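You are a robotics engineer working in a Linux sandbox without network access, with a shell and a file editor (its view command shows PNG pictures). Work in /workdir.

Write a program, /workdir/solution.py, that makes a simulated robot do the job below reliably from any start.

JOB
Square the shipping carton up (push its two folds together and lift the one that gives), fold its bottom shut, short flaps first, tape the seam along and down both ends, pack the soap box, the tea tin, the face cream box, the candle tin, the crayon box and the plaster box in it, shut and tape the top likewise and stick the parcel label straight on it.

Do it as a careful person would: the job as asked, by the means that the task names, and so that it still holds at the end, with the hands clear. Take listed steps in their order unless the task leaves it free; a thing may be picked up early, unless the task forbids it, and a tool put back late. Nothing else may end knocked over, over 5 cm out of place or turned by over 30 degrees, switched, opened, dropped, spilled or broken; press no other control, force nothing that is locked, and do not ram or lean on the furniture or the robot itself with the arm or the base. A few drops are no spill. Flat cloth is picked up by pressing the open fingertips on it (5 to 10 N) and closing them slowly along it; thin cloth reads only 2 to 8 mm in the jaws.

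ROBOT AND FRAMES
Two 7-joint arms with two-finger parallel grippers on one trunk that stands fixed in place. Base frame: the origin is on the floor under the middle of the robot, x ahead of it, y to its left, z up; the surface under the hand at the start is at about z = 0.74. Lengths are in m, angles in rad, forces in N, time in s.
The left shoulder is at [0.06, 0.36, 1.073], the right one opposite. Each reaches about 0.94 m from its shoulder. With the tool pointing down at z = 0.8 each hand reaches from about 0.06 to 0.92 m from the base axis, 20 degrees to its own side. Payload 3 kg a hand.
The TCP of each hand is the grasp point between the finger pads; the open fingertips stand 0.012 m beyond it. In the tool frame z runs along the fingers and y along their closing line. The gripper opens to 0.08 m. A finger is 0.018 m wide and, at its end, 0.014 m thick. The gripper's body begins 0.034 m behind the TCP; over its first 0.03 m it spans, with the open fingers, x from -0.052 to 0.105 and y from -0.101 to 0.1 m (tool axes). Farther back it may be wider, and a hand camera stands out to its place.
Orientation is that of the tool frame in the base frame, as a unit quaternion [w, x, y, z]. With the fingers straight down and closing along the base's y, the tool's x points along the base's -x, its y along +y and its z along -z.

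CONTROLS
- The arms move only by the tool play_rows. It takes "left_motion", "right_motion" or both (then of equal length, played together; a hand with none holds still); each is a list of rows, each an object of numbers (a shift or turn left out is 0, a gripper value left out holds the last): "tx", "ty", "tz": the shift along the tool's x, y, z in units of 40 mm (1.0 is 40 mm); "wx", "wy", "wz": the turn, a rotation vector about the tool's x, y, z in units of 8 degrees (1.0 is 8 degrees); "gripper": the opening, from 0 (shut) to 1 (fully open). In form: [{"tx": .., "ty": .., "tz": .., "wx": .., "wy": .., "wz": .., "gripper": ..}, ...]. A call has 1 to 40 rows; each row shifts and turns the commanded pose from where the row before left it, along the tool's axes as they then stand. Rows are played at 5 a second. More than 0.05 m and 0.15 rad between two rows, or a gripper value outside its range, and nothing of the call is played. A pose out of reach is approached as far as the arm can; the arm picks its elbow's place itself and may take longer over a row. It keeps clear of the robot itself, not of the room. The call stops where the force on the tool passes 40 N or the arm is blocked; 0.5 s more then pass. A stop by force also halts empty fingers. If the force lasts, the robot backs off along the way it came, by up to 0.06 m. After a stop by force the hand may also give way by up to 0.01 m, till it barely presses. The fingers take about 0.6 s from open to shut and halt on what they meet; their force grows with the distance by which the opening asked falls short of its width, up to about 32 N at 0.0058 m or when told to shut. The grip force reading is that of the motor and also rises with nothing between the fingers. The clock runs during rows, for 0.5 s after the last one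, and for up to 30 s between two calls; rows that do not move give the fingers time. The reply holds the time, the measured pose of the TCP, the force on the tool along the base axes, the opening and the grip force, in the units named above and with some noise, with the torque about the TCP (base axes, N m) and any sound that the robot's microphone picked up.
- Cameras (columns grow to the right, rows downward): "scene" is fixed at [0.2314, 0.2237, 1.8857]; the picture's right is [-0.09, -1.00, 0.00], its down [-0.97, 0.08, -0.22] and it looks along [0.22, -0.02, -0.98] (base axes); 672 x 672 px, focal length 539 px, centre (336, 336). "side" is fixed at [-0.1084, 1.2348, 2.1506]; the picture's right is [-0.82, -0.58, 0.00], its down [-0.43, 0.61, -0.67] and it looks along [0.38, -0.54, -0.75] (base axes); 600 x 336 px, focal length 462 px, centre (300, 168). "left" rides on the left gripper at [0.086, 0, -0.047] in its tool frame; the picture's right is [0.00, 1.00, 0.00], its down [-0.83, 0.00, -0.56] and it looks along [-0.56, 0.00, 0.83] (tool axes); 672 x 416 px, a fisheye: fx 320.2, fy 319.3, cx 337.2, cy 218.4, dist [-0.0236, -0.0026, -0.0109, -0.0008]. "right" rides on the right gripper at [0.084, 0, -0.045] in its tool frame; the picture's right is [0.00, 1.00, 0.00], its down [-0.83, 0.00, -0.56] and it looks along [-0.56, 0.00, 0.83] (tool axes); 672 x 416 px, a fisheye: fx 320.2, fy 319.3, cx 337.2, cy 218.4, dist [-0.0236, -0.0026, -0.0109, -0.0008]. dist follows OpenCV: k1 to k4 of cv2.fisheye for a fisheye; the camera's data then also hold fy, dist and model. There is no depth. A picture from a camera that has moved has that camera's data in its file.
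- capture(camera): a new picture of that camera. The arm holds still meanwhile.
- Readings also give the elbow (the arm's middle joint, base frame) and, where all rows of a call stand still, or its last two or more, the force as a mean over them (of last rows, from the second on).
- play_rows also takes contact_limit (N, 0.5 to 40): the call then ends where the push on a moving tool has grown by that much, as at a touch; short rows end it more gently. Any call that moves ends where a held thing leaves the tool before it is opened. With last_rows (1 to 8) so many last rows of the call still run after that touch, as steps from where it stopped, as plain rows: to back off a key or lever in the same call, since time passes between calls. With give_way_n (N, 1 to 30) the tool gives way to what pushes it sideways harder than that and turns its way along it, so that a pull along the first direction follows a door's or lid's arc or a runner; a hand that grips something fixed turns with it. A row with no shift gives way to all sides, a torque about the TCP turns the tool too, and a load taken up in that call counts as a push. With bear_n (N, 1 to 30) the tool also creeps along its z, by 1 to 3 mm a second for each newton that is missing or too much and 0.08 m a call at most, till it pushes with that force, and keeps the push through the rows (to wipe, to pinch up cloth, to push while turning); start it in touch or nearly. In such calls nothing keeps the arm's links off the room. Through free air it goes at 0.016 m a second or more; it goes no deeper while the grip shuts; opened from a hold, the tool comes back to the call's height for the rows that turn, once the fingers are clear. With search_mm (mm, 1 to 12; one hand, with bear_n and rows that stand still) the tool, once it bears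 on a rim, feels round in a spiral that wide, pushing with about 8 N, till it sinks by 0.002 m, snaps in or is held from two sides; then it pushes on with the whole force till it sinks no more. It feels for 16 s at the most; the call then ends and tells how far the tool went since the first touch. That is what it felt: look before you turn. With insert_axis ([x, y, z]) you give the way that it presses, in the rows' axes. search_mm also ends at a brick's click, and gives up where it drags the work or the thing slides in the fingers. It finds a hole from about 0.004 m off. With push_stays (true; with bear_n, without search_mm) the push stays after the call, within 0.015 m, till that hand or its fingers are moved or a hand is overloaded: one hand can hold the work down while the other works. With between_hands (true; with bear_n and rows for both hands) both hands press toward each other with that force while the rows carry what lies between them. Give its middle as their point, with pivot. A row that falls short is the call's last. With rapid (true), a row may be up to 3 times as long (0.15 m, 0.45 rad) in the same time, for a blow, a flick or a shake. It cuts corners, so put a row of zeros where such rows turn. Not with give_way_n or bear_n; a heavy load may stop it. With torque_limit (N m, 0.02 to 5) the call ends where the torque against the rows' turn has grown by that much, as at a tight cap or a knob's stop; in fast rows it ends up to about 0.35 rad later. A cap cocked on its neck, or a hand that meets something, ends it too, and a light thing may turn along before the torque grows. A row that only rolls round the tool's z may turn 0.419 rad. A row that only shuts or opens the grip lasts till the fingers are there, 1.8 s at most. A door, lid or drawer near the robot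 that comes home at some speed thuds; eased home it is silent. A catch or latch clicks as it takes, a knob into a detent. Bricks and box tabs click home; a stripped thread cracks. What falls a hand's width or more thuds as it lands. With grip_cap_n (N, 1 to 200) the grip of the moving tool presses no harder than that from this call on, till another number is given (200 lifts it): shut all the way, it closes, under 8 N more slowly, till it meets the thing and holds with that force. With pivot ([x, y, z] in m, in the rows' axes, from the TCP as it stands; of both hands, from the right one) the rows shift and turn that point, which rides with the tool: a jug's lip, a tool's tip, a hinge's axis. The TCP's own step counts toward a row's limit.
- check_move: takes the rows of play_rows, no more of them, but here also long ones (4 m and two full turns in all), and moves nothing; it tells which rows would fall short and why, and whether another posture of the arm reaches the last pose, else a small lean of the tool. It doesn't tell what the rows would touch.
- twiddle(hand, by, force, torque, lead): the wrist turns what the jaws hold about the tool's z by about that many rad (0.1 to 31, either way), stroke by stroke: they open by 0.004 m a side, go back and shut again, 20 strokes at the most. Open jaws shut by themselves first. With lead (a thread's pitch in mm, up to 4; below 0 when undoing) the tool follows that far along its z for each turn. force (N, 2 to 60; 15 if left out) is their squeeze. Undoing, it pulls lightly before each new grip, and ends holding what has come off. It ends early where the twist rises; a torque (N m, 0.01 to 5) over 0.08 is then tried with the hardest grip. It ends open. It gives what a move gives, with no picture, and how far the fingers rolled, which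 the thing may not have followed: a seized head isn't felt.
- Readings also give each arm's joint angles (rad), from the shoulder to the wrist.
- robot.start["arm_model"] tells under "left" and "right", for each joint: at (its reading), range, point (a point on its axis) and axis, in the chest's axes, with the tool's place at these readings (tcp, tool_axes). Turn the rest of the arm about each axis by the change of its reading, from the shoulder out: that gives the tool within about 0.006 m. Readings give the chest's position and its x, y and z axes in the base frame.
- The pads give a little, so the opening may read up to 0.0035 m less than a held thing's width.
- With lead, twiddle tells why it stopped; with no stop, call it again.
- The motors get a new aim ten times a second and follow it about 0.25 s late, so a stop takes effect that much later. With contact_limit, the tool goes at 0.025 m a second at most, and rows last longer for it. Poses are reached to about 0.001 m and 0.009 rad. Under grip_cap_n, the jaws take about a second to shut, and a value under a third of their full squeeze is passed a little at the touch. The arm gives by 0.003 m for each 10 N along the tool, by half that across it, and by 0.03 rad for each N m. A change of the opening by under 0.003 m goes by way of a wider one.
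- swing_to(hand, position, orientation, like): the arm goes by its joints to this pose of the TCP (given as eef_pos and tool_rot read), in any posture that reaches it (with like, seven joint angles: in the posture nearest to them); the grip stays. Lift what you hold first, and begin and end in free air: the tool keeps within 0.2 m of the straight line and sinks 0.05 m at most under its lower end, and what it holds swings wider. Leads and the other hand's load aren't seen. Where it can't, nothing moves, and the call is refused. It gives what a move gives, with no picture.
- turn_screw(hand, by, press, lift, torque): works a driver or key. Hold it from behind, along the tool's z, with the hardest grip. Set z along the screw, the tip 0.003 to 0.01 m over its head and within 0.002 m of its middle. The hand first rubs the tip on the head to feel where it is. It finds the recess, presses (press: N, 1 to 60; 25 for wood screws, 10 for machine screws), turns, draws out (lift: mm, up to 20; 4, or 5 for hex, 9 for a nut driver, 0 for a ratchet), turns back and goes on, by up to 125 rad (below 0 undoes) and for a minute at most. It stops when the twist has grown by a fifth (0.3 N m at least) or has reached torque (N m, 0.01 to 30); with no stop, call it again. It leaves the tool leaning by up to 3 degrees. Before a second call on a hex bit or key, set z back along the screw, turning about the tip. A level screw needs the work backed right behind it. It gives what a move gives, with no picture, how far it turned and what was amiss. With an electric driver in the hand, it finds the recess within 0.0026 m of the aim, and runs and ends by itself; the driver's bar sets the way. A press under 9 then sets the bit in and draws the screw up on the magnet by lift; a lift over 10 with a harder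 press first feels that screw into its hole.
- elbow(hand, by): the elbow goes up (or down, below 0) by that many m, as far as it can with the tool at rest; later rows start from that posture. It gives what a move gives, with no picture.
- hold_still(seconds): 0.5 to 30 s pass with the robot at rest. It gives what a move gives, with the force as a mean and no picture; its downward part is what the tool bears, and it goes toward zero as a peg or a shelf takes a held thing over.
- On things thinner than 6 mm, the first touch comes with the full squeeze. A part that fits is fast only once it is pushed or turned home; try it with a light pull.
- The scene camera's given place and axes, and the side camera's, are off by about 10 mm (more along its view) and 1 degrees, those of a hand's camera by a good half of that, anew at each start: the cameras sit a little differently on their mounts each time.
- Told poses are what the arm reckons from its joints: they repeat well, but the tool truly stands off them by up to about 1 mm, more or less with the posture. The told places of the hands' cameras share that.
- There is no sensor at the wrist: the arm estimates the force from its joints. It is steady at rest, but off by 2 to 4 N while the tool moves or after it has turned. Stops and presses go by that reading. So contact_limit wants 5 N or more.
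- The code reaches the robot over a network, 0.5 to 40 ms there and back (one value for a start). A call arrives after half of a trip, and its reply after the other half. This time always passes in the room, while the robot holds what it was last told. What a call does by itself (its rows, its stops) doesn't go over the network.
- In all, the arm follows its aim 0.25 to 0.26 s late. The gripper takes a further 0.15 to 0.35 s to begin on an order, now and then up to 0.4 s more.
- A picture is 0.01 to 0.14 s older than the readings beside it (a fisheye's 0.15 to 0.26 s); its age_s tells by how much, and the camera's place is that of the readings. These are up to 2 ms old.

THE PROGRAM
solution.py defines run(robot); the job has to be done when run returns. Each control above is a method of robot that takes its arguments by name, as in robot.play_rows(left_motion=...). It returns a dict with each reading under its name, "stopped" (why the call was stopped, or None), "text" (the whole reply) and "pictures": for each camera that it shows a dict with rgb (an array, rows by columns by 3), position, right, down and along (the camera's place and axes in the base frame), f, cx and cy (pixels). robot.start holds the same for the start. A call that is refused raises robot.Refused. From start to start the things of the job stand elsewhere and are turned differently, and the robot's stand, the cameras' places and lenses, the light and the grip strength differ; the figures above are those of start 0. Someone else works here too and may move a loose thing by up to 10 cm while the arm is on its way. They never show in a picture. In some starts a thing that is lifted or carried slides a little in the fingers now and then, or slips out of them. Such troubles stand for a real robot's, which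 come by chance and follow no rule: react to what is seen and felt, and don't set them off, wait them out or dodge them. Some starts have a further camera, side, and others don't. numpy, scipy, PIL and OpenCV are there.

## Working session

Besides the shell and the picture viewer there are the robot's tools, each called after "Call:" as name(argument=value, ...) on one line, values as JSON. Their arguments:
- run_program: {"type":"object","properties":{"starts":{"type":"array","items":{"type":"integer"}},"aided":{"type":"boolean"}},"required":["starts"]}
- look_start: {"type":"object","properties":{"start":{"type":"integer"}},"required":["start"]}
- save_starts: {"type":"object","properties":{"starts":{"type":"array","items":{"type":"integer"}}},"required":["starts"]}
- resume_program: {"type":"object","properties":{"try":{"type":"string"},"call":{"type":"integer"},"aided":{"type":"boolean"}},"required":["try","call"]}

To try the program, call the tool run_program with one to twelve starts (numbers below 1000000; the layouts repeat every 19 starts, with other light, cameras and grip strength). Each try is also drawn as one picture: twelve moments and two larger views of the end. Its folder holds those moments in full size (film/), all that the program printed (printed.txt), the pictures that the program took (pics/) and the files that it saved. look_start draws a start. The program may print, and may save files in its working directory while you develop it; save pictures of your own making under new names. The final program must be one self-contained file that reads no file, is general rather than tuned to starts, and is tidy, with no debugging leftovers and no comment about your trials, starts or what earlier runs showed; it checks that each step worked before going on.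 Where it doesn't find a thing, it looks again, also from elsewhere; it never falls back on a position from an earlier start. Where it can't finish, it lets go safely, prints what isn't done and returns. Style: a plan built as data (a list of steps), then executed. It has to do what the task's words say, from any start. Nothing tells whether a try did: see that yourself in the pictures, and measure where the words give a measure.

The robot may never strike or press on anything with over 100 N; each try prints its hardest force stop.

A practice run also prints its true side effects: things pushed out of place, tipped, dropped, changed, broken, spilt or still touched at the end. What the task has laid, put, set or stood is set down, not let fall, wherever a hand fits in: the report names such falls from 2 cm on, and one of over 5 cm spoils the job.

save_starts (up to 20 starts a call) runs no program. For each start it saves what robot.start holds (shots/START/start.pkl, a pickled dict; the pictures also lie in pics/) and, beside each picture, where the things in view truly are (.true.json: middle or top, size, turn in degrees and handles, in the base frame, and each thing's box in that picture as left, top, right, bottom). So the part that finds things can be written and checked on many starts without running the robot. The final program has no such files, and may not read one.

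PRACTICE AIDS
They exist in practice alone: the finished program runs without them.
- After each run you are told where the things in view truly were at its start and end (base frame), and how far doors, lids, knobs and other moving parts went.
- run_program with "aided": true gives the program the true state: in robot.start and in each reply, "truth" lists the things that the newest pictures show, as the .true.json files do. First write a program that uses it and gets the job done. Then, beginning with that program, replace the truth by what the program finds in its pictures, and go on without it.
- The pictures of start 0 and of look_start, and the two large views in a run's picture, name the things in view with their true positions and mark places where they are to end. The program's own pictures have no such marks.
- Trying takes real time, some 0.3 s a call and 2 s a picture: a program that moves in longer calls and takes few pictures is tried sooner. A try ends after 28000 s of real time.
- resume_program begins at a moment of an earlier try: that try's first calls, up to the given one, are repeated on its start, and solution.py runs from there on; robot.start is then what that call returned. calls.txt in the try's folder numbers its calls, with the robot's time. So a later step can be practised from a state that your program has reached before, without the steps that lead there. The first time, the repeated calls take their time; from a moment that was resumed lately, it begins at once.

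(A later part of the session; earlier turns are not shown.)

```bash
cd /workdir; python3 -c "
import json,pickle
for s in range(19):
  T={}
  for c in ['scene','side','left','right']:
    for e in json.load(open(f'shots/{s}/pics/000_{c}.true.json'))['things']: T[e['name']]=e
  d=pickle.load(open(f'shots/{s}/start.pkl','rb'))
  print('==',s,d['left_eef_pos'],d['right_eef_pos'],d['chest position'],list(d['pictures']),d['pictures']['scene']['position'],d['pictures']['scene']['f'])
  for n,e in sorted(T.items()):
    if 'flap' in n: continue
    print('  ',n,e.get('centre',e.get('top')),e.get('size'),e.get('yaw'),e.get('pivot',''),e.get('axis',''),e.get('now',''),e.get('handles',''))
"
python3 -c "
from PIL import Image
ims=[Image.open(f'shots/{s}/pics/000_scene.png') for s in range(19)]
for k in range(0,19,6):
  W=Image.new('RGB',(672*3,672*2))
  for i,im in enumerate(ims[k:k+6]): W.paste(im,(672*(i%3),672*(i//3)))
  W.save(f'pics/m{k}.png')
"
```

```text
== 0 [0.3755, 0.428, 1.0817] [0.4066, 0.057, 1.0509] [0.0002, -0.0001, 1.073] ['scene', 'right', 'left', 'side'] [0.2314 0.2237 1.8857] 538.7
   blue tape gun [0.472, -0.166, 0.769] [0.307, 0.125, 0.058] 3.0    [[0.38, -0.188, 0.769]]
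   candle tin [0.548, 0.511, 0.761] [0.052, 0.052, 0.034] -30.0    
   crayon box [0.648, 0.521, 0.754] [0.078, 0.045, 0.02] 3.0    
   face cream box [0.739, 0.616, 0.765] [0.048, 0.048, 0.042] 1.0    
   parcel label [0.479, -0.321, 0.815] [0.076, 0.114, 0.0] -106.0    
   plaster box [0.747, 0.53, 0.757] [0.07, 0.044, 0.026] 9.0    
   shipping carton back wall [0.419, 0.08, 0.752] None None [0.379, -0.033, 0.75] [-0.94, 0.34, 0.0] 178.0 
   shipping carton inside [0.435, 0.255, 0.828] [0.228, 0.158] -110.0    
   shipping carton left wall [0.488, 0.273, 0.749] None None [0.46, 0.193, 0.75] [-0.94, 0.34, 0.0] 2.0 
   soap box [0.54, 0.597, 0.758] [0.075, 0.048, 0.028] 8.0    
   tea tin [0.64, 0.606, 0.765] [0.05, 0.05, 0.042] 25.0    
== 1 [0.3894, 0.4799, 0.9923] [0.5914, 0.0282, 1.0527] [0.0, 0.0001, 1.073] ['scene', 'right', 'left', 'side'] [0.0648 0.4862 2.189 ] 923.2
   blue tape gun [0.462, -0.17, 0.769] [0.307, 0.125, 0.058] 5.0    [[0.371, -0.196, 0.769]]
   candle tin [0.602, 0.496, 0.761] [0.052, 0.052, 0.034] 89.0    
   carton leaflet [0.802, 0.221, 0.873] [0.42, 0.193, 0.265] -88.0    
   crayon box [0.545, 0.578, 0.754] [0.078, 0.045, 0.02] 122.0    
   face cream box [0.418, 0.612, 0.765] [0.048, 0.048, 0.042] 120.0    
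   parcel label [0.494, -0.325, 0.815] [0.076, 0.114, 0.0] -91.0    
   picking tray [0.51, 0.554, 0.747] [0.32, 0.19, 0.014] 124.0    
   plaster box [0.489, 0.661, 0.757] [0.07, 0.044, 0.026] 128.0    
   shipping carton [0.385, 0.177, 0.742] [0.24, 0.101, 0.004] -75.0    
   shipping carton back wall [0.43, 0.013, 0.752] None None [0.462, -0.103, 0.75] [-0.96, -0.27, 0.0] 178.0 
   shipping carton inside [0.342, 0.165, 0.828] [0.228, 0.158] -75.0    
   shipping carton left wall [0.375, 0.21, 0.749] None None [0.398, 0.128, 0.75] [-0.96, -0.27, 0.0] 2.0 
   soap box [0.531, 0.447, 0.758] [0.075, 0.048, 0.028] 127.0    
   tea tin [0.475, 0.53, 0.765] [0.05, 0.05, 0.042] 144.0    
== 2 [0.6073, 0.3462, 1.0447] [0.481, -0.0612, 1.0254] [-0.0, -0.0, 1.073] ['scene', 'right', 'left', 'side'] [ 2.9730e-01 -1.1000e-03  1.8647e+00] 610.9
   candle tin [0.568, 0.244, 0.761] [0.052, 0.052, 0.034] 62.0    
   crayon box [0.557, 0.343, 0.754] [0.078, 0.045, 0.02] 95.0    
   face cream box [0.46, 0.432, 0.765] [0.048, 0.048, 0.042] 93.0    
   parcel label [0.625, -0.524, 0.815] [0.076, 0.114, 0.0] -88.0    
   picking tray [0.514, 0.338, 0.747] [0.32, 0.19, 0.014] 97.0    
   plaster box [0.545, 0.442, 0.757] [0.07, 0.044, 0.026] 101.0    
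   shipping carton [0.635, 0.01, 0.742] [0.24, 0.101, 0.004] -85.0    
   shipping carton back wall [0.651, -0.159, 0.752] None None [0.663, -0.278, 0.75] [-1.0, -0.09, 0.0] 178.0 
   shipping carton inside [0.591, 0.006, 0.828] [0.228, 0.158] -85.0    
   shipping carton left wall [0.632, 0.045, 0.749] None None [0.64, -0.039, 0.75] [-1.0, -0.09, 0.0] 2.0 
   soap box [0.483, 0.234, 0.758] [0.075, 0.048, 0.028] 100.0    
   tea tin [0.471, 0.333, 0.765] [0.05, 0.05, 0.042] 117.0    
== 3 [0.4256, 0.3791, 1.0582] [0.4819, -0.0519, 0.9868] [-0.0001, -0.0, 1.073] ['scene', 'right', 'left', 'side'] [ 0.735  -0.0028  1.9014] 563.7
   candle tin [0.632, 0.279, 0.761] [0.052, 0.052, 0.034] 21.0    
   crayon box [0.688, 0.362, 0.754] [0.078, 0.045, 0.02] 54.0    
   face cream box [0.674, 0.493, 0.765] [0.048, 0.048, 0.042] 52.0    
   parcel label [0.691, -0.48, 0.815] [0.076, 0.114, 0.0] -80.0    
   plaster box [0.745, 0.445, 0.757] [0.07, 0.044, 0.026] 60.0    
   shipping carton [0.599, 0.059, 0.742] [0.24, 0.101, 0.004] -82.0    
   shipping carton back wall [0.623, -0.109, 0.752] None None [0.639, -0.228, 0.75] [-0.99, -0.14, 0.0] 178.0 
   shipping carton inside [0.555, 0.053, 0.828] [0.228, 0.158] -82.0    
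   shipping carton left wall [0.594, 0.094, 0.749] None None [0.606, 0.009, 0.75] [-0.99, -0.14, 0.0] 2.0 
   shipping carton right wall [0.628, -0.144, 0.745] None None [0.616, -0.06, 0.743] [-0.99, -0.14, 0.0] 2.0 
   soap box [0.561, 0.328, 0.758] [0.075, 0.048, 0.028] 59.0    
   tea tin [0.617, 0.41, 0.765] [0.05, 0.05, 0.042] 76.0    
== 4 [0.2459, 0.7366, 1.0082] [0.5636, -0.0116, 0.9898] [0.0, -0.0001, 1.073] ['scene', 'right', 'left', 'side'] [0.3273 0.2277 2.0214] 714.6
   candle tin [0.677, 0.405, 0.761] [0.052, 0.052, 0.034] -27.0    
   crayon box [0.776, 0.419, 0.754] [0.078, 0.045, 0.02] 6.0    
   face cream box [0.863, 0.518, 0.765] [0.048, 0.048, 0.042] 4.0    
   parcel label [0.722, -0.429, 0.815] [0.076, 0.114, 0.0] -79.0    
   plaster box [0.875, 0.433, 0.757] [0.07, 0.044, 0.026] 12.0    
   shipping carton [0.602, 0.167, 0.742] [0.24, 0.101, 0.004] -97.0    
   shipping carton back wall [0.582, -0.001, 0.752] None None [0.567, -0.12, 0.75] [-0.99, 0.12, 0.0] 178.0 
   shipping carton inside [0.558, 0.173, 0.828] [0.228, 0.158] -97.0    
   shipping carton left wall [0.606, 0.202, 0.749] None None [0.596, 0.118, 0.75] [-0.99, 0.12, 0.0] 2.0 
   soap box [0.665, 0.49, 0.758] [0.075, 0.048, 0.028] 11.0    
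   tea tin [0.764, 0.504, 0.765] [0.05, 0.05, 0.042] 28.0    
== 5 [0.4271, 0.4976, 1.02] [0.5247, 0.0792, 0.9911] [-0.0003, -0.0001, 1.073] ['scene', 'right', 'left', 'side'] [0.2955 0.2638 1.8661] 533.2
   blue tape gun [0.598, -0.125, 0.769] [0.307, 0.125, 0.058] 0.0    [[0.504, -0.142, 0.769]]
   candle tin [0.642, 0.635, 0.761] [0.052, 0.052, 0.034] -83.0    
   crayon box [0.709, 0.561, 0.754] [0.078, 0.045, 0.02] -50.0    
   face cream box [0.84, 0.545, 0.765] [0.048, 0.048, 0.042] -52.0    
   parcel label [0.632, -0.28, 0.815] [0.076, 0.114, 0.0] -90.0    
   plaster box [0.776, 0.487, 0.757] [0.07, 0.044, 0.026] -44.0    
   shipping carton [0.583, 0.26, 0.742] [0.24, 0.101, 0.004] -90.0    
   shipping carton back wall [0.583, 0.09, 0.752] None None [0.583, -0.03, 0.75] [-1.0, 0.0, 0.0] 178.0 
   shipping carton inside [0.538, 0.26, 0.828] [0.228, 0.158] -90.0    
   shipping carton left wall [0.583, 0.295, 0.749] None None [0.583, 0.21, 0.75] [-1.0, 0.0, 0.0] 2.0 
   soap box [0.706, 0.693, 0.758] [0.075, 0.048, 0.028] -45.0    
   tea tin [0.773, 0.619, 0.765] [0.05, 0.05, 0.042] -28.0    
== 6 [0.3774, 0.504, 1.0092] [0.4794, 0.0737, 1.0473] [0.0, 0.0, 1.073] ['scene', 'right', 'left', 'side'] [0.282  0.4455 1.8247] 649.4
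   candle tin [0.498, 0.405, 0.761] [0.052, 0.052, 0.034] 3.0    
   crayon box [0.577, 0.466, 0.754] [0.078, 0.045, 0.02] 36.0    
   face cream box [0.604, 0.595, 0.765] [0.048, 0.048, 0.042] 34.0    
   parcel label [0.532, -0.38, 0.815] [0.076, 0.114, 0.0] -90.0    
   picking tray [0.551, 0.5, 0.747] [0.32, 0.19, 0.014] 38.0    
   plaster box [0.656, 0.527, 0.757] [0.07, 0.044, 0.026] 42.0    
   shipping carton [0.483, 0.16, 0.742] [0.24, 0.101, 0.004] -90.0    
   shipping carton back wall [0.483, -0.01, 0.752] None None [0.483, -0.13, 0.75] [-1.0, 0.0, 0.0] 178.0 
   shipping carton inside [0.438, 0.16, 0.828] [0.228, 0.158] -90.0    
   shipping carton left wall [0.483, 0.195, 0.749] None None [0.483, 0.11, 0.75] [-1.0, 0.0, 0.0] 2.0 
   soap box [0.446, 0.473, 0.758] [0.075, 0.048, 0.028] 41.0    
   tea tin [0.525, 0.534, 0.765] [0.05, 0.05, 0.042] 58.0    
== 7 [0.3782, 0.4301, 1.05] [0.5354, 0.0171, 1.001] [-0.0001, 0.0001, 1.073] ['scene', 'right', 'left', 'side'] [0.2584 0.2477 1.8564] 605.1
   blue tape gun [0.542, -0.2, 0.769] [0.307, 0.125, 0.058] 1.0    [[0.449, -0.22, 0.769]]
   candle tin [0.653, 0.569, 0.761] [0.052, 0.052, 0.034] -179.0    
   crayon box [0.573, 0.51, 0.754] [0.078, 0.045, 0.02] -146.0    
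   face cream box [0.543, 0.381, 0.765] [0.048, 0.048, 0.042] -148.0    
   parcel label [0.61, -0.374, 0.815] [0.076, 0.114, 0.0] -102.0    
   plaster box [0.492, 0.451, 0.757] [0.07, 0.044, 0.026] -140.0    
   shipping carton [0.531, 0.157, 0.742] [0.24, 0.101, 0.004] -74.0    
   shipping carton back wall [0.577, -0.007, 0.752] None None [0.609, -0.122, 0.75] [-0.96, -0.27, 0.0] 178.0 
   shipping carton inside [0.488, 0.145, 0.828] [0.228, 0.158] -74.0    
   shipping carton left wall [0.522, 0.191, 0.749] None None [0.544, 0.109, 0.75] [-0.96, -0.27, 0.0] 2.0 
   soap box [0.704, 0.499, 0.758] [0.075, 0.048, 0.028] -141.0    
   tea tin [0.623, 0.44, 0.765] [0.05, 0.05, 0.042] -124.0    
== 8 [0.4365, 0.5105, 0.991] [0.6499, 0.041, 0.989] [0.0, -0.0001, 1.0731] ['scene', 'right', 'left', 'side'] [ 0.1535 -0.0729  2.1776] 691.5
   candle tin [0.471, 0.385, 0.761] [0.052, 0.052, 0.034] -21.0    
   carton leaflet [0.864, 0.066, 0.873] [0.42, 0.193, 0.265] -94.0    
   crayon box [0.568, 0.409, 0.754] [0.078, 0.045, 0.02] 12.0    
   face cream box [0.645, 0.516, 0.765] [0.048, 0.048, 0.042] 10.0    
   parcel label [0.589, -0.378, 0.815] [0.076, 0.114, 0.0] -85.0    
   picking tray [0.558, 0.451, 0.747] [0.32, 0.19, 0.014] 14.0    
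   plaster box [0.665, 0.433, 0.757] [0.07, 0.044, 0.026] 18.0    
   shipping carton [0.512, 0.142, 0.742] [0.24, 0.101, 0.004] -85.0    
   shipping carton back wall [0.527, -0.027, 0.752] None None [0.537, -0.147, 0.75] [-1.0, -0.09, 0.0] 178.0 
   shipping carton inside [0.468, 0.138, 0.828] [0.228, 0.158] -85.0    
   shipping carton left wall [0.509, 0.177, 0.749] None None [0.516, 0.092, 0.75] [-1.0, -0.09, 0.0] 2.0 
   soap box [0.451, 0.469, 0.758] [0.075, 0.048, 0.028] 17.0    
   tea tin [0.548, 0.493, 0.765] [0.05, 0.05, 0.042] 34.0    
== 9 [0.4433, 0.5047, 1.0113] [0.4809, 0.0657, 1.0145] [-0.0, -0.0, 1.0729] ['scene', 'right', 'left', 'side'] [0.5422 0.2335 1.9051] 530.7
   candle tin [0.604, 0.455, 0.761] [0.052, 0.052, 0.034] -26.0    
   crayon box [0.703, 0.471, 0.754] [0.078, 0.045, 0.02] 7.0    
   face cream box [0.788, 0.572, 0.765] [0.048, 0.048, 0.042] 5.0    
   parcel label [0.528, -0.365, 0.815] [0.076, 0.114, 0.0] -91.0    
   plaster box [0.802, 0.487, 0.757] [0.07, 0.044, 0.026] 13.0    
   shipping carton [0.456, 0.243, 0.742] [0.24, 0.101, 0.004] -77.0    
   shipping carton back wall [0.494, 0.078, 0.752] None None [0.521, -0.039, 0.75] [-0.97, -0.22, 0.0] 178.0 
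   shipping carton inside [0.413, 0.233, 0.828] [0.228, 0.158] -77.0    
   shipping carton left wall [0.448, 0.278, 0.749] None None [0.467, 0.195, 0.75] [-0.97, -0.22, 0.0] 2.0 
   soap box [0.59, 0.54, 0.758] [0.075, 0.048, 0.028] 12.0    
   tea tin [0.689, 0.556, 0.765] [0.05, 0.05, 0.042] 29.0    
== 10 [0.4495, 0.3571, 1.0212] [0.4831, -0.042, 0.9946] [0.0002, -0.0, 1.0731] ['scene', 'right', 'left', 'side'] [0.2541 0.2219 1.825 ] 630.5
   candle tin [0.6, 0.338, 0.761] [0.052, 0.052, 0.034] -21.0    
   crayon box [0.697, 0.363, 0.754] [0.078, 0.045, 0.02] 12.0    
   face cream box [0.773, 0.471, 0.765] [0.048, 0.048, 0.042] 10.0    
   parcel label [0.575, -0.426, 0.815] [0.076, 0.114, 0.0] -89.0    
   plaster box [0.794, 0.387, 0.757] [0.07, 0.044, 0.026] 18.0    
   shipping carton [0.53, 0.096, 0.742] [0.24, 0.101, 0.004] -68.0    
   shipping carton back wall [0.594, -0.062, 0.752] None None [0.639, -0.173, 0.75] [-0.93, -0.38, 0.0] 178.0 
   shipping carton inside [0.488, 0.079, 0.828] [0.228, 0.158] -68.0    
   shipping carton left wall [0.516, 0.128, 0.749] None None [0.549, 0.05, 0.75] [-0.93, -0.38, 0.0] 2.0 
   soap box [0.579, 0.422, 0.758] [0.075, 0.048, 0.028] 17.0    
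   tea tin [0.676, 0.446, 0.765] [0.05, 0.05, 0.042] 34.0    
== 11 [0.1924, 0.7584, 1.0136] [0.5296, 0.0087, 1.0699] [0.0, -0.0001, 1.073] ['scene', 'right', 'left', 'side'] [0.0446 0.2673 2.2653] 796.8
   blue tape gun [0.578, -0.095, 0.769] [0.307, 0.125, 0.058] -2.0    [[0.484, -0.108, 0.769]]
   candle tin [0.662, 0.718, 0.761] [0.052, 0.052, 0.034] -150.0    
   crayon box [0.62, 0.627, 0.754] [0.078, 0.045, 0.02] -117.0    
   face cream box [0.656, 0.5, 0.765] [0.048, 0.048, 0.042] -119.0    
   label feeder [0.623, -0.277, 0.777] [0.12, 0.118, 0.075] -105.0    
   parcel label [0.598, -0.27, 0.815] [0.076, 0.114, 0.0] -105.0    
   plaster box [0.578, 0.536, 0.757] [0.07, 0.044, 0.026] -111.0    
   shipping carton [0.617, 0.268, 0.742] [0.24, 0.101, 0.004] -90.0    
   shipping carton back wall [0.618, 0.098, 0.752] None None [0.619, -0.022, 0.75] [-1.0, -0.01, 0.0] 178.0 
   shipping carton inside [0.573, 0.267, 0.828] [0.228, 0.158] -90.0    
   soap box [0.74, 0.682, 0.758] [0.075, 0.048, 0.028] -112.0    
   tea tin [0.698, 0.591, 0.765] [0.05, 0.05, 0.042] -95.0    
== 12 [0.4731, 0.4061, 0.9934] [0.4856, -0.0046, 1.0513] [0.0, 0.0, 1.0729] ['scene', 'right', 'left', 'side'] [0.4898 0.3726 1.8132] 766.2
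   blue tape gun [0.586, -0.202, 0.769] [0.307, 0.125, 0.058] -9.0    [[0.491, -0.205, 0.769]]
   candle tin [0.857, 0.461, 0.761] [0.052, 0.052, 0.034] 132.0    
   crayon box [0.76, 0.483, 0.754] [0.078, 0.045, 0.02] 165.0    
   face cream box [0.643, 0.421, 0.765] [0.048, 0.048, 0.042] 163.0    
   parcel label [0.641, -0.369, 0.815] [0.076, 0.114, 0.0] -101.0    
   plaster box [0.662, 0.505, 0.757] [0.07, 0.044, 0.026] 171.0    
   shipping carton [0.573, 0.151, 0.742] [0.24, 0.101, 0.004] -93.0    
   shipping carton back wall [0.563, -0.019, 0.752] None None [0.557, -0.139, 0.75] [-1.0, 0.06, 0.0] 178.0 
   shipping carton inside [0.529, 0.153, 0.828] [0.228, 0.158] -93.0    
   shipping carton left wall [0.575, 0.186, 0.749] None None [0.57, 0.101, 0.75] [-1.0, 0.06, 0.0] 2.0 
   soap box [0.839, 0.378, 0.758] [0.075, 0.048, 0.028] 170.0    
   tea tin [0.741, 0.399, 0.765] [0.05, 0.05, 0.042] -173.0    
== 13 [0.4563, 0.4932, 0.9827] [0.6582, -0.0245, 1.0773] [-0.0003, 0.0001, 1.073] ['scene', 'right', 'left', 'side'] [0.3439 0.1473 1.882 ] 542.1
   blue tape gun [0.598, -0.175, 0.769] [0.307, 0.125, 0.058] 0.0    [[0.504, -0.192, 0.769]]
   candle tin [0.731, 0.587, 0.761] [0.052, 0.052, 0.034] -95.0    
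   crayon box [0.781, 0.5, 0.754] [0.078, 0.045, 0.02] -62.0    
   face cream box [0.905, 0.457, 0.765] [0.048, 0.048, 0.042] -64.0    
   parcel label [0.632, -0.33, 0.815] [0.076, 0.114, 0.0] -90.0    
   plaster box [0.831, 0.414, 0.757] [0.07, 0.044, 0.026] -56.0    
   shipping carton [0.583, 0.21, 0.742] [0.24, 0.101, 0.004] -90.0    
   shipping carton back wall [0.583, 0.04, 0.752] None None [0.583, -0.08, 0.75] [-1.0, 0.0, 0.0] 178.0 
   shipping carton inside [0.538, 0.21, 0.828] [0.228, 0.158] -90.0    
   shipping carton left wall [0.583, 0.245, 0.749] None None [0.583, 0.16, 0.75] [-1.0, 0.0, 0.0] 2.0 
   soap box [0.805, 0.63, 0.758] [0.075, 0.048, 0.028] -57.0    
   tea tin [0.855, 0.544, 0.765] [0.05, 0.05, 0.042] -40.0    
== 14 [0.3601, 0.4621, 1.0777] [0.4843, 0.025, 1.0216] [-0.0001, -0.0, 1.0729] ['scene', 'right', 'left', 'side'] [0.3255 0.213  1.873 ] 544.0
   blue tape gun [0.548, -0.125, 0.769] [0.307, 0.125, 0.058] 0.0    [[0.454, -0.142, 0.769]]
   candle tin [0.558, 0.677, 0.761] [0.052, 0.052, 0.034] -163.0    
   crayon box [0.497, 0.598, 0.754] [0.078, 0.045, 0.02] -130.0    
   face cream box [0.504, 0.467, 0.765] [0.048, 0.048, 0.042] -132.0    
   parcel label [0.582, -0.28, 0.815] [0.076, 0.114, 0.0] -90.0    
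   plaster box [0.436, 0.519, 0.757] [0.07, 0.044, 0.026] -124.0    
   shipping carton [0.533, 0.26, 0.742] [0.24, 0.101, 0.004] -90.0    
   shipping carton back wall [0.533, 0.09, 0.752] None None [0.533, -0.03, 0.75] [-1.0, 0.0, 0.0] 178.0 
   shipping carton inside [0.488, 0.26, 0.828] [0.228, 0.158] -90.0    
   shipping carton left wall [0.533, 0.295, 0.749] None None [0.533, 0.21, 0.75] [-1.0, 0.0, 0.0] 2.0 
   soap box [0.626, 0.625, 0.758] [0.075, 0.048, 0.028] -125.0    
   tea tin [0.565, 0.546, 0.765] [0.05, 0.05, 0.042] -108.0    
== 15 [0.4067, 0.4079, 1.0633] [0.5755, 0.0294, 0.9984] [-0.0001, -0.0003, 1.0731] ['scene', 'right', 'left', 'side'] [0.5395 0.409  2.1832] 810.2
   candle tin [0.499, 0.432, 0.761] [0.052, 0.052, 0.034] -53.0    
   crayon box [0.593, 0.4, 0.754] [0.078, 0.045, 0.02] -20.0    
   face cream box [0.715, 0.45, 0.765] [0.048, 0.048, 0.042] -22.0    
   parcel label [0.532, -0.429, 0.815] [0.076, 0.114, 0.0] -83.0    
   plaster box [0.688, 0.369, 0.757] [0.07, 0.044, 0.026] -14.0    
   shipping carton [0.521, 0.142, 0.742] [0.24, 0.101, 0.004] -74.0    
   shipping carton back wall [0.566, -0.022, 0.752] None None [0.598, -0.138, 0.75] [-0.96, -0.27, 0.0] 178.0 
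   shipping carton inside [0.478, 0.13, 0.828] [0.228, 0.158] -74.0    
   shipping carton left wall [0.512, 0.176, 0.749] None None [0.534, 0.094, 0.75] [-0.96, -0.27, 0.0] 2.0 
   soap box [0.526, 0.513, 0.758] [0.075, 0.048, 0.028] -15.0    
   tea tin [0.621, 0.482, 0.765] [0.05, 0.05, 0.042] 2.0    
== 16 [0.365, 0.4331, 1.0686] [0.5424, 0.0923, 0.9867] [-0.0001, 0.0001, 1.073] ['scene', 'right', 'left', 'side'] [-0.0804  0.0062  1.4949] 337.9
   candle tin [0.611, 0.478, 0.761] [0.052, 0.052, 0.034] 133.0    
   carton leaflet [0.749, 0.056, 0.873] [0.42, 0.193, 0.265] -80.0    
   crayon box [0.513, 0.499, 0.754] [0.078, 0.045, 0.02] 166.0    
   face cream box [0.397, 0.436, 0.765] [0.048, 0.048, 0.042] 164.0    
   parcel label [0.496, -0.378, 0.815] [0.076, 0.114, 0.0] -83.0    
   plaster box [0.416, 0.52, 0.757] [0.07, 0.044, 0.026] 172.0    
   shipping carton [0.383, 0.131, 0.742] [0.24, 0.101, 0.004] -74.0    
   shipping carton back wall [0.429, -0.032, 0.752] None None [0.462, -0.148, 0.75] [-0.96, -0.27, 0.0] 178.0 
   shipping carton inside [0.34, 0.119, 0.828] [0.228, 0.158] -74.0    
   shipping carton left wall [0.374, 0.165, 0.749] None None [0.397, 0.083, 0.75] [-0.96, -0.27, 0.0] 2.0 
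   soap box [0.592, 0.394, 0.758] [0.075, 0.048, 0.028] 171.0    
   tea tin [0.495, 0.415, 0.765] [0.05, 0.05, 0.042] -172.0    
== 17 [0.2596, 0.7293, 1.0336] [0.4085, -0.0378, 1.0529] [-0.0001, 0.0001, 1.073] ['scene', 'right', 'left', 'side'] [0.3389 0.0442 2.0181] 636.7
   candle tin [0.649, 0.372, 0.761] [0.052, 0.052, 0.034] -2.0    
   crayon box [0.734, 0.426, 0.754] [0.078, 0.045, 0.02] 31.0    
   face cream box [0.771, 0.552, 0.765] [0.048, 0.048, 0.042] 29.0    
   parcel label [0.675, -0.432, 0.815] [0.076, 0.114, 0.0] -85.0    
   plaster box [0.818, 0.48, 0.757] [0.07, 0.044, 0.026] 37.0    
   shipping carton [0.579, 0.1, 0.742] [0.24, 0.101, 0.004] -69.0    
   shipping carton back wall [0.64, -0.059, 0.752] None None [0.683, -0.171, 0.75] [-0.93, -0.36, 0.0] 178.0 
   shipping carton inside [0.537, 0.084, 0.828] [0.228, 0.158] -69.0    
   shipping carton left wall [0.566, 0.132, 0.749] None None [0.597, 0.053, 0.75] [-0.93, -0.36, 0.0] 2.0 
   soap box [0.603, 0.444, 0.758] [0.075, 0.048, 0.028] 36.0    
   tea tin [0.687, 0.498, 0.765] [0.05, 0.05, 0.042] 53.0    
== 18 [0.1912, 0.7587, 1.0305] [0.4072, 0.0512, 1.0581] [0.0, -0.0001, 1.0729] ['scene', 'right', 'left', 'side'] [0.1191 0.3933 1.9314] 715.0
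   blue tape gun [0.443, -0.157, 0.769] [0.307, 0.125, 0.058] 3.0    [[0.35, -0.179, 0.769]]
   candle tin [0.668, 0.555, 0.761] [0.052, 0.052, 0.034] 130.0    
   crayon box [0.571, 0.581, 0.754] [0.078, 0.045, 0.02] 163.0    
   face cream box [0.452, 0.524, 0.765] [0.048, 0.048, 0.042] 161.0    
   parcel label [0.474, -0.378, 0.815] [0.076, 0.114, 0.0] -85.0    
   plaster box [0.474, 0.607, 0.757] [0.07, 0.044, 0.026] 169.0    
   shipping carton [0.377, 0.271, 0.742] [0.24, 0.101, 0.004] -3.0    
   shipping carton back wall [0.546, 0.261, 0.752] None None [0.666, 0.253, 0.75] [-0.06, -1.0, 0.0] 178.0 
   shipping carton inside [0.374, 0.226, 0.828] [0.228, 0.158] -3.0    
   shipping carton left wall [0.342, 0.273, 0.749] None None [0.427, 0.268, 0.75] [-0.06, -1.0, 0.0] 2.0 
   soap box [0.645, 0.472, 0.758] [0.075, 0.048, 0.028] 168.0    
   tea tin [0.549, 0.498, 0.765] [0.05, 0.05, 0.042] -175.0    
```

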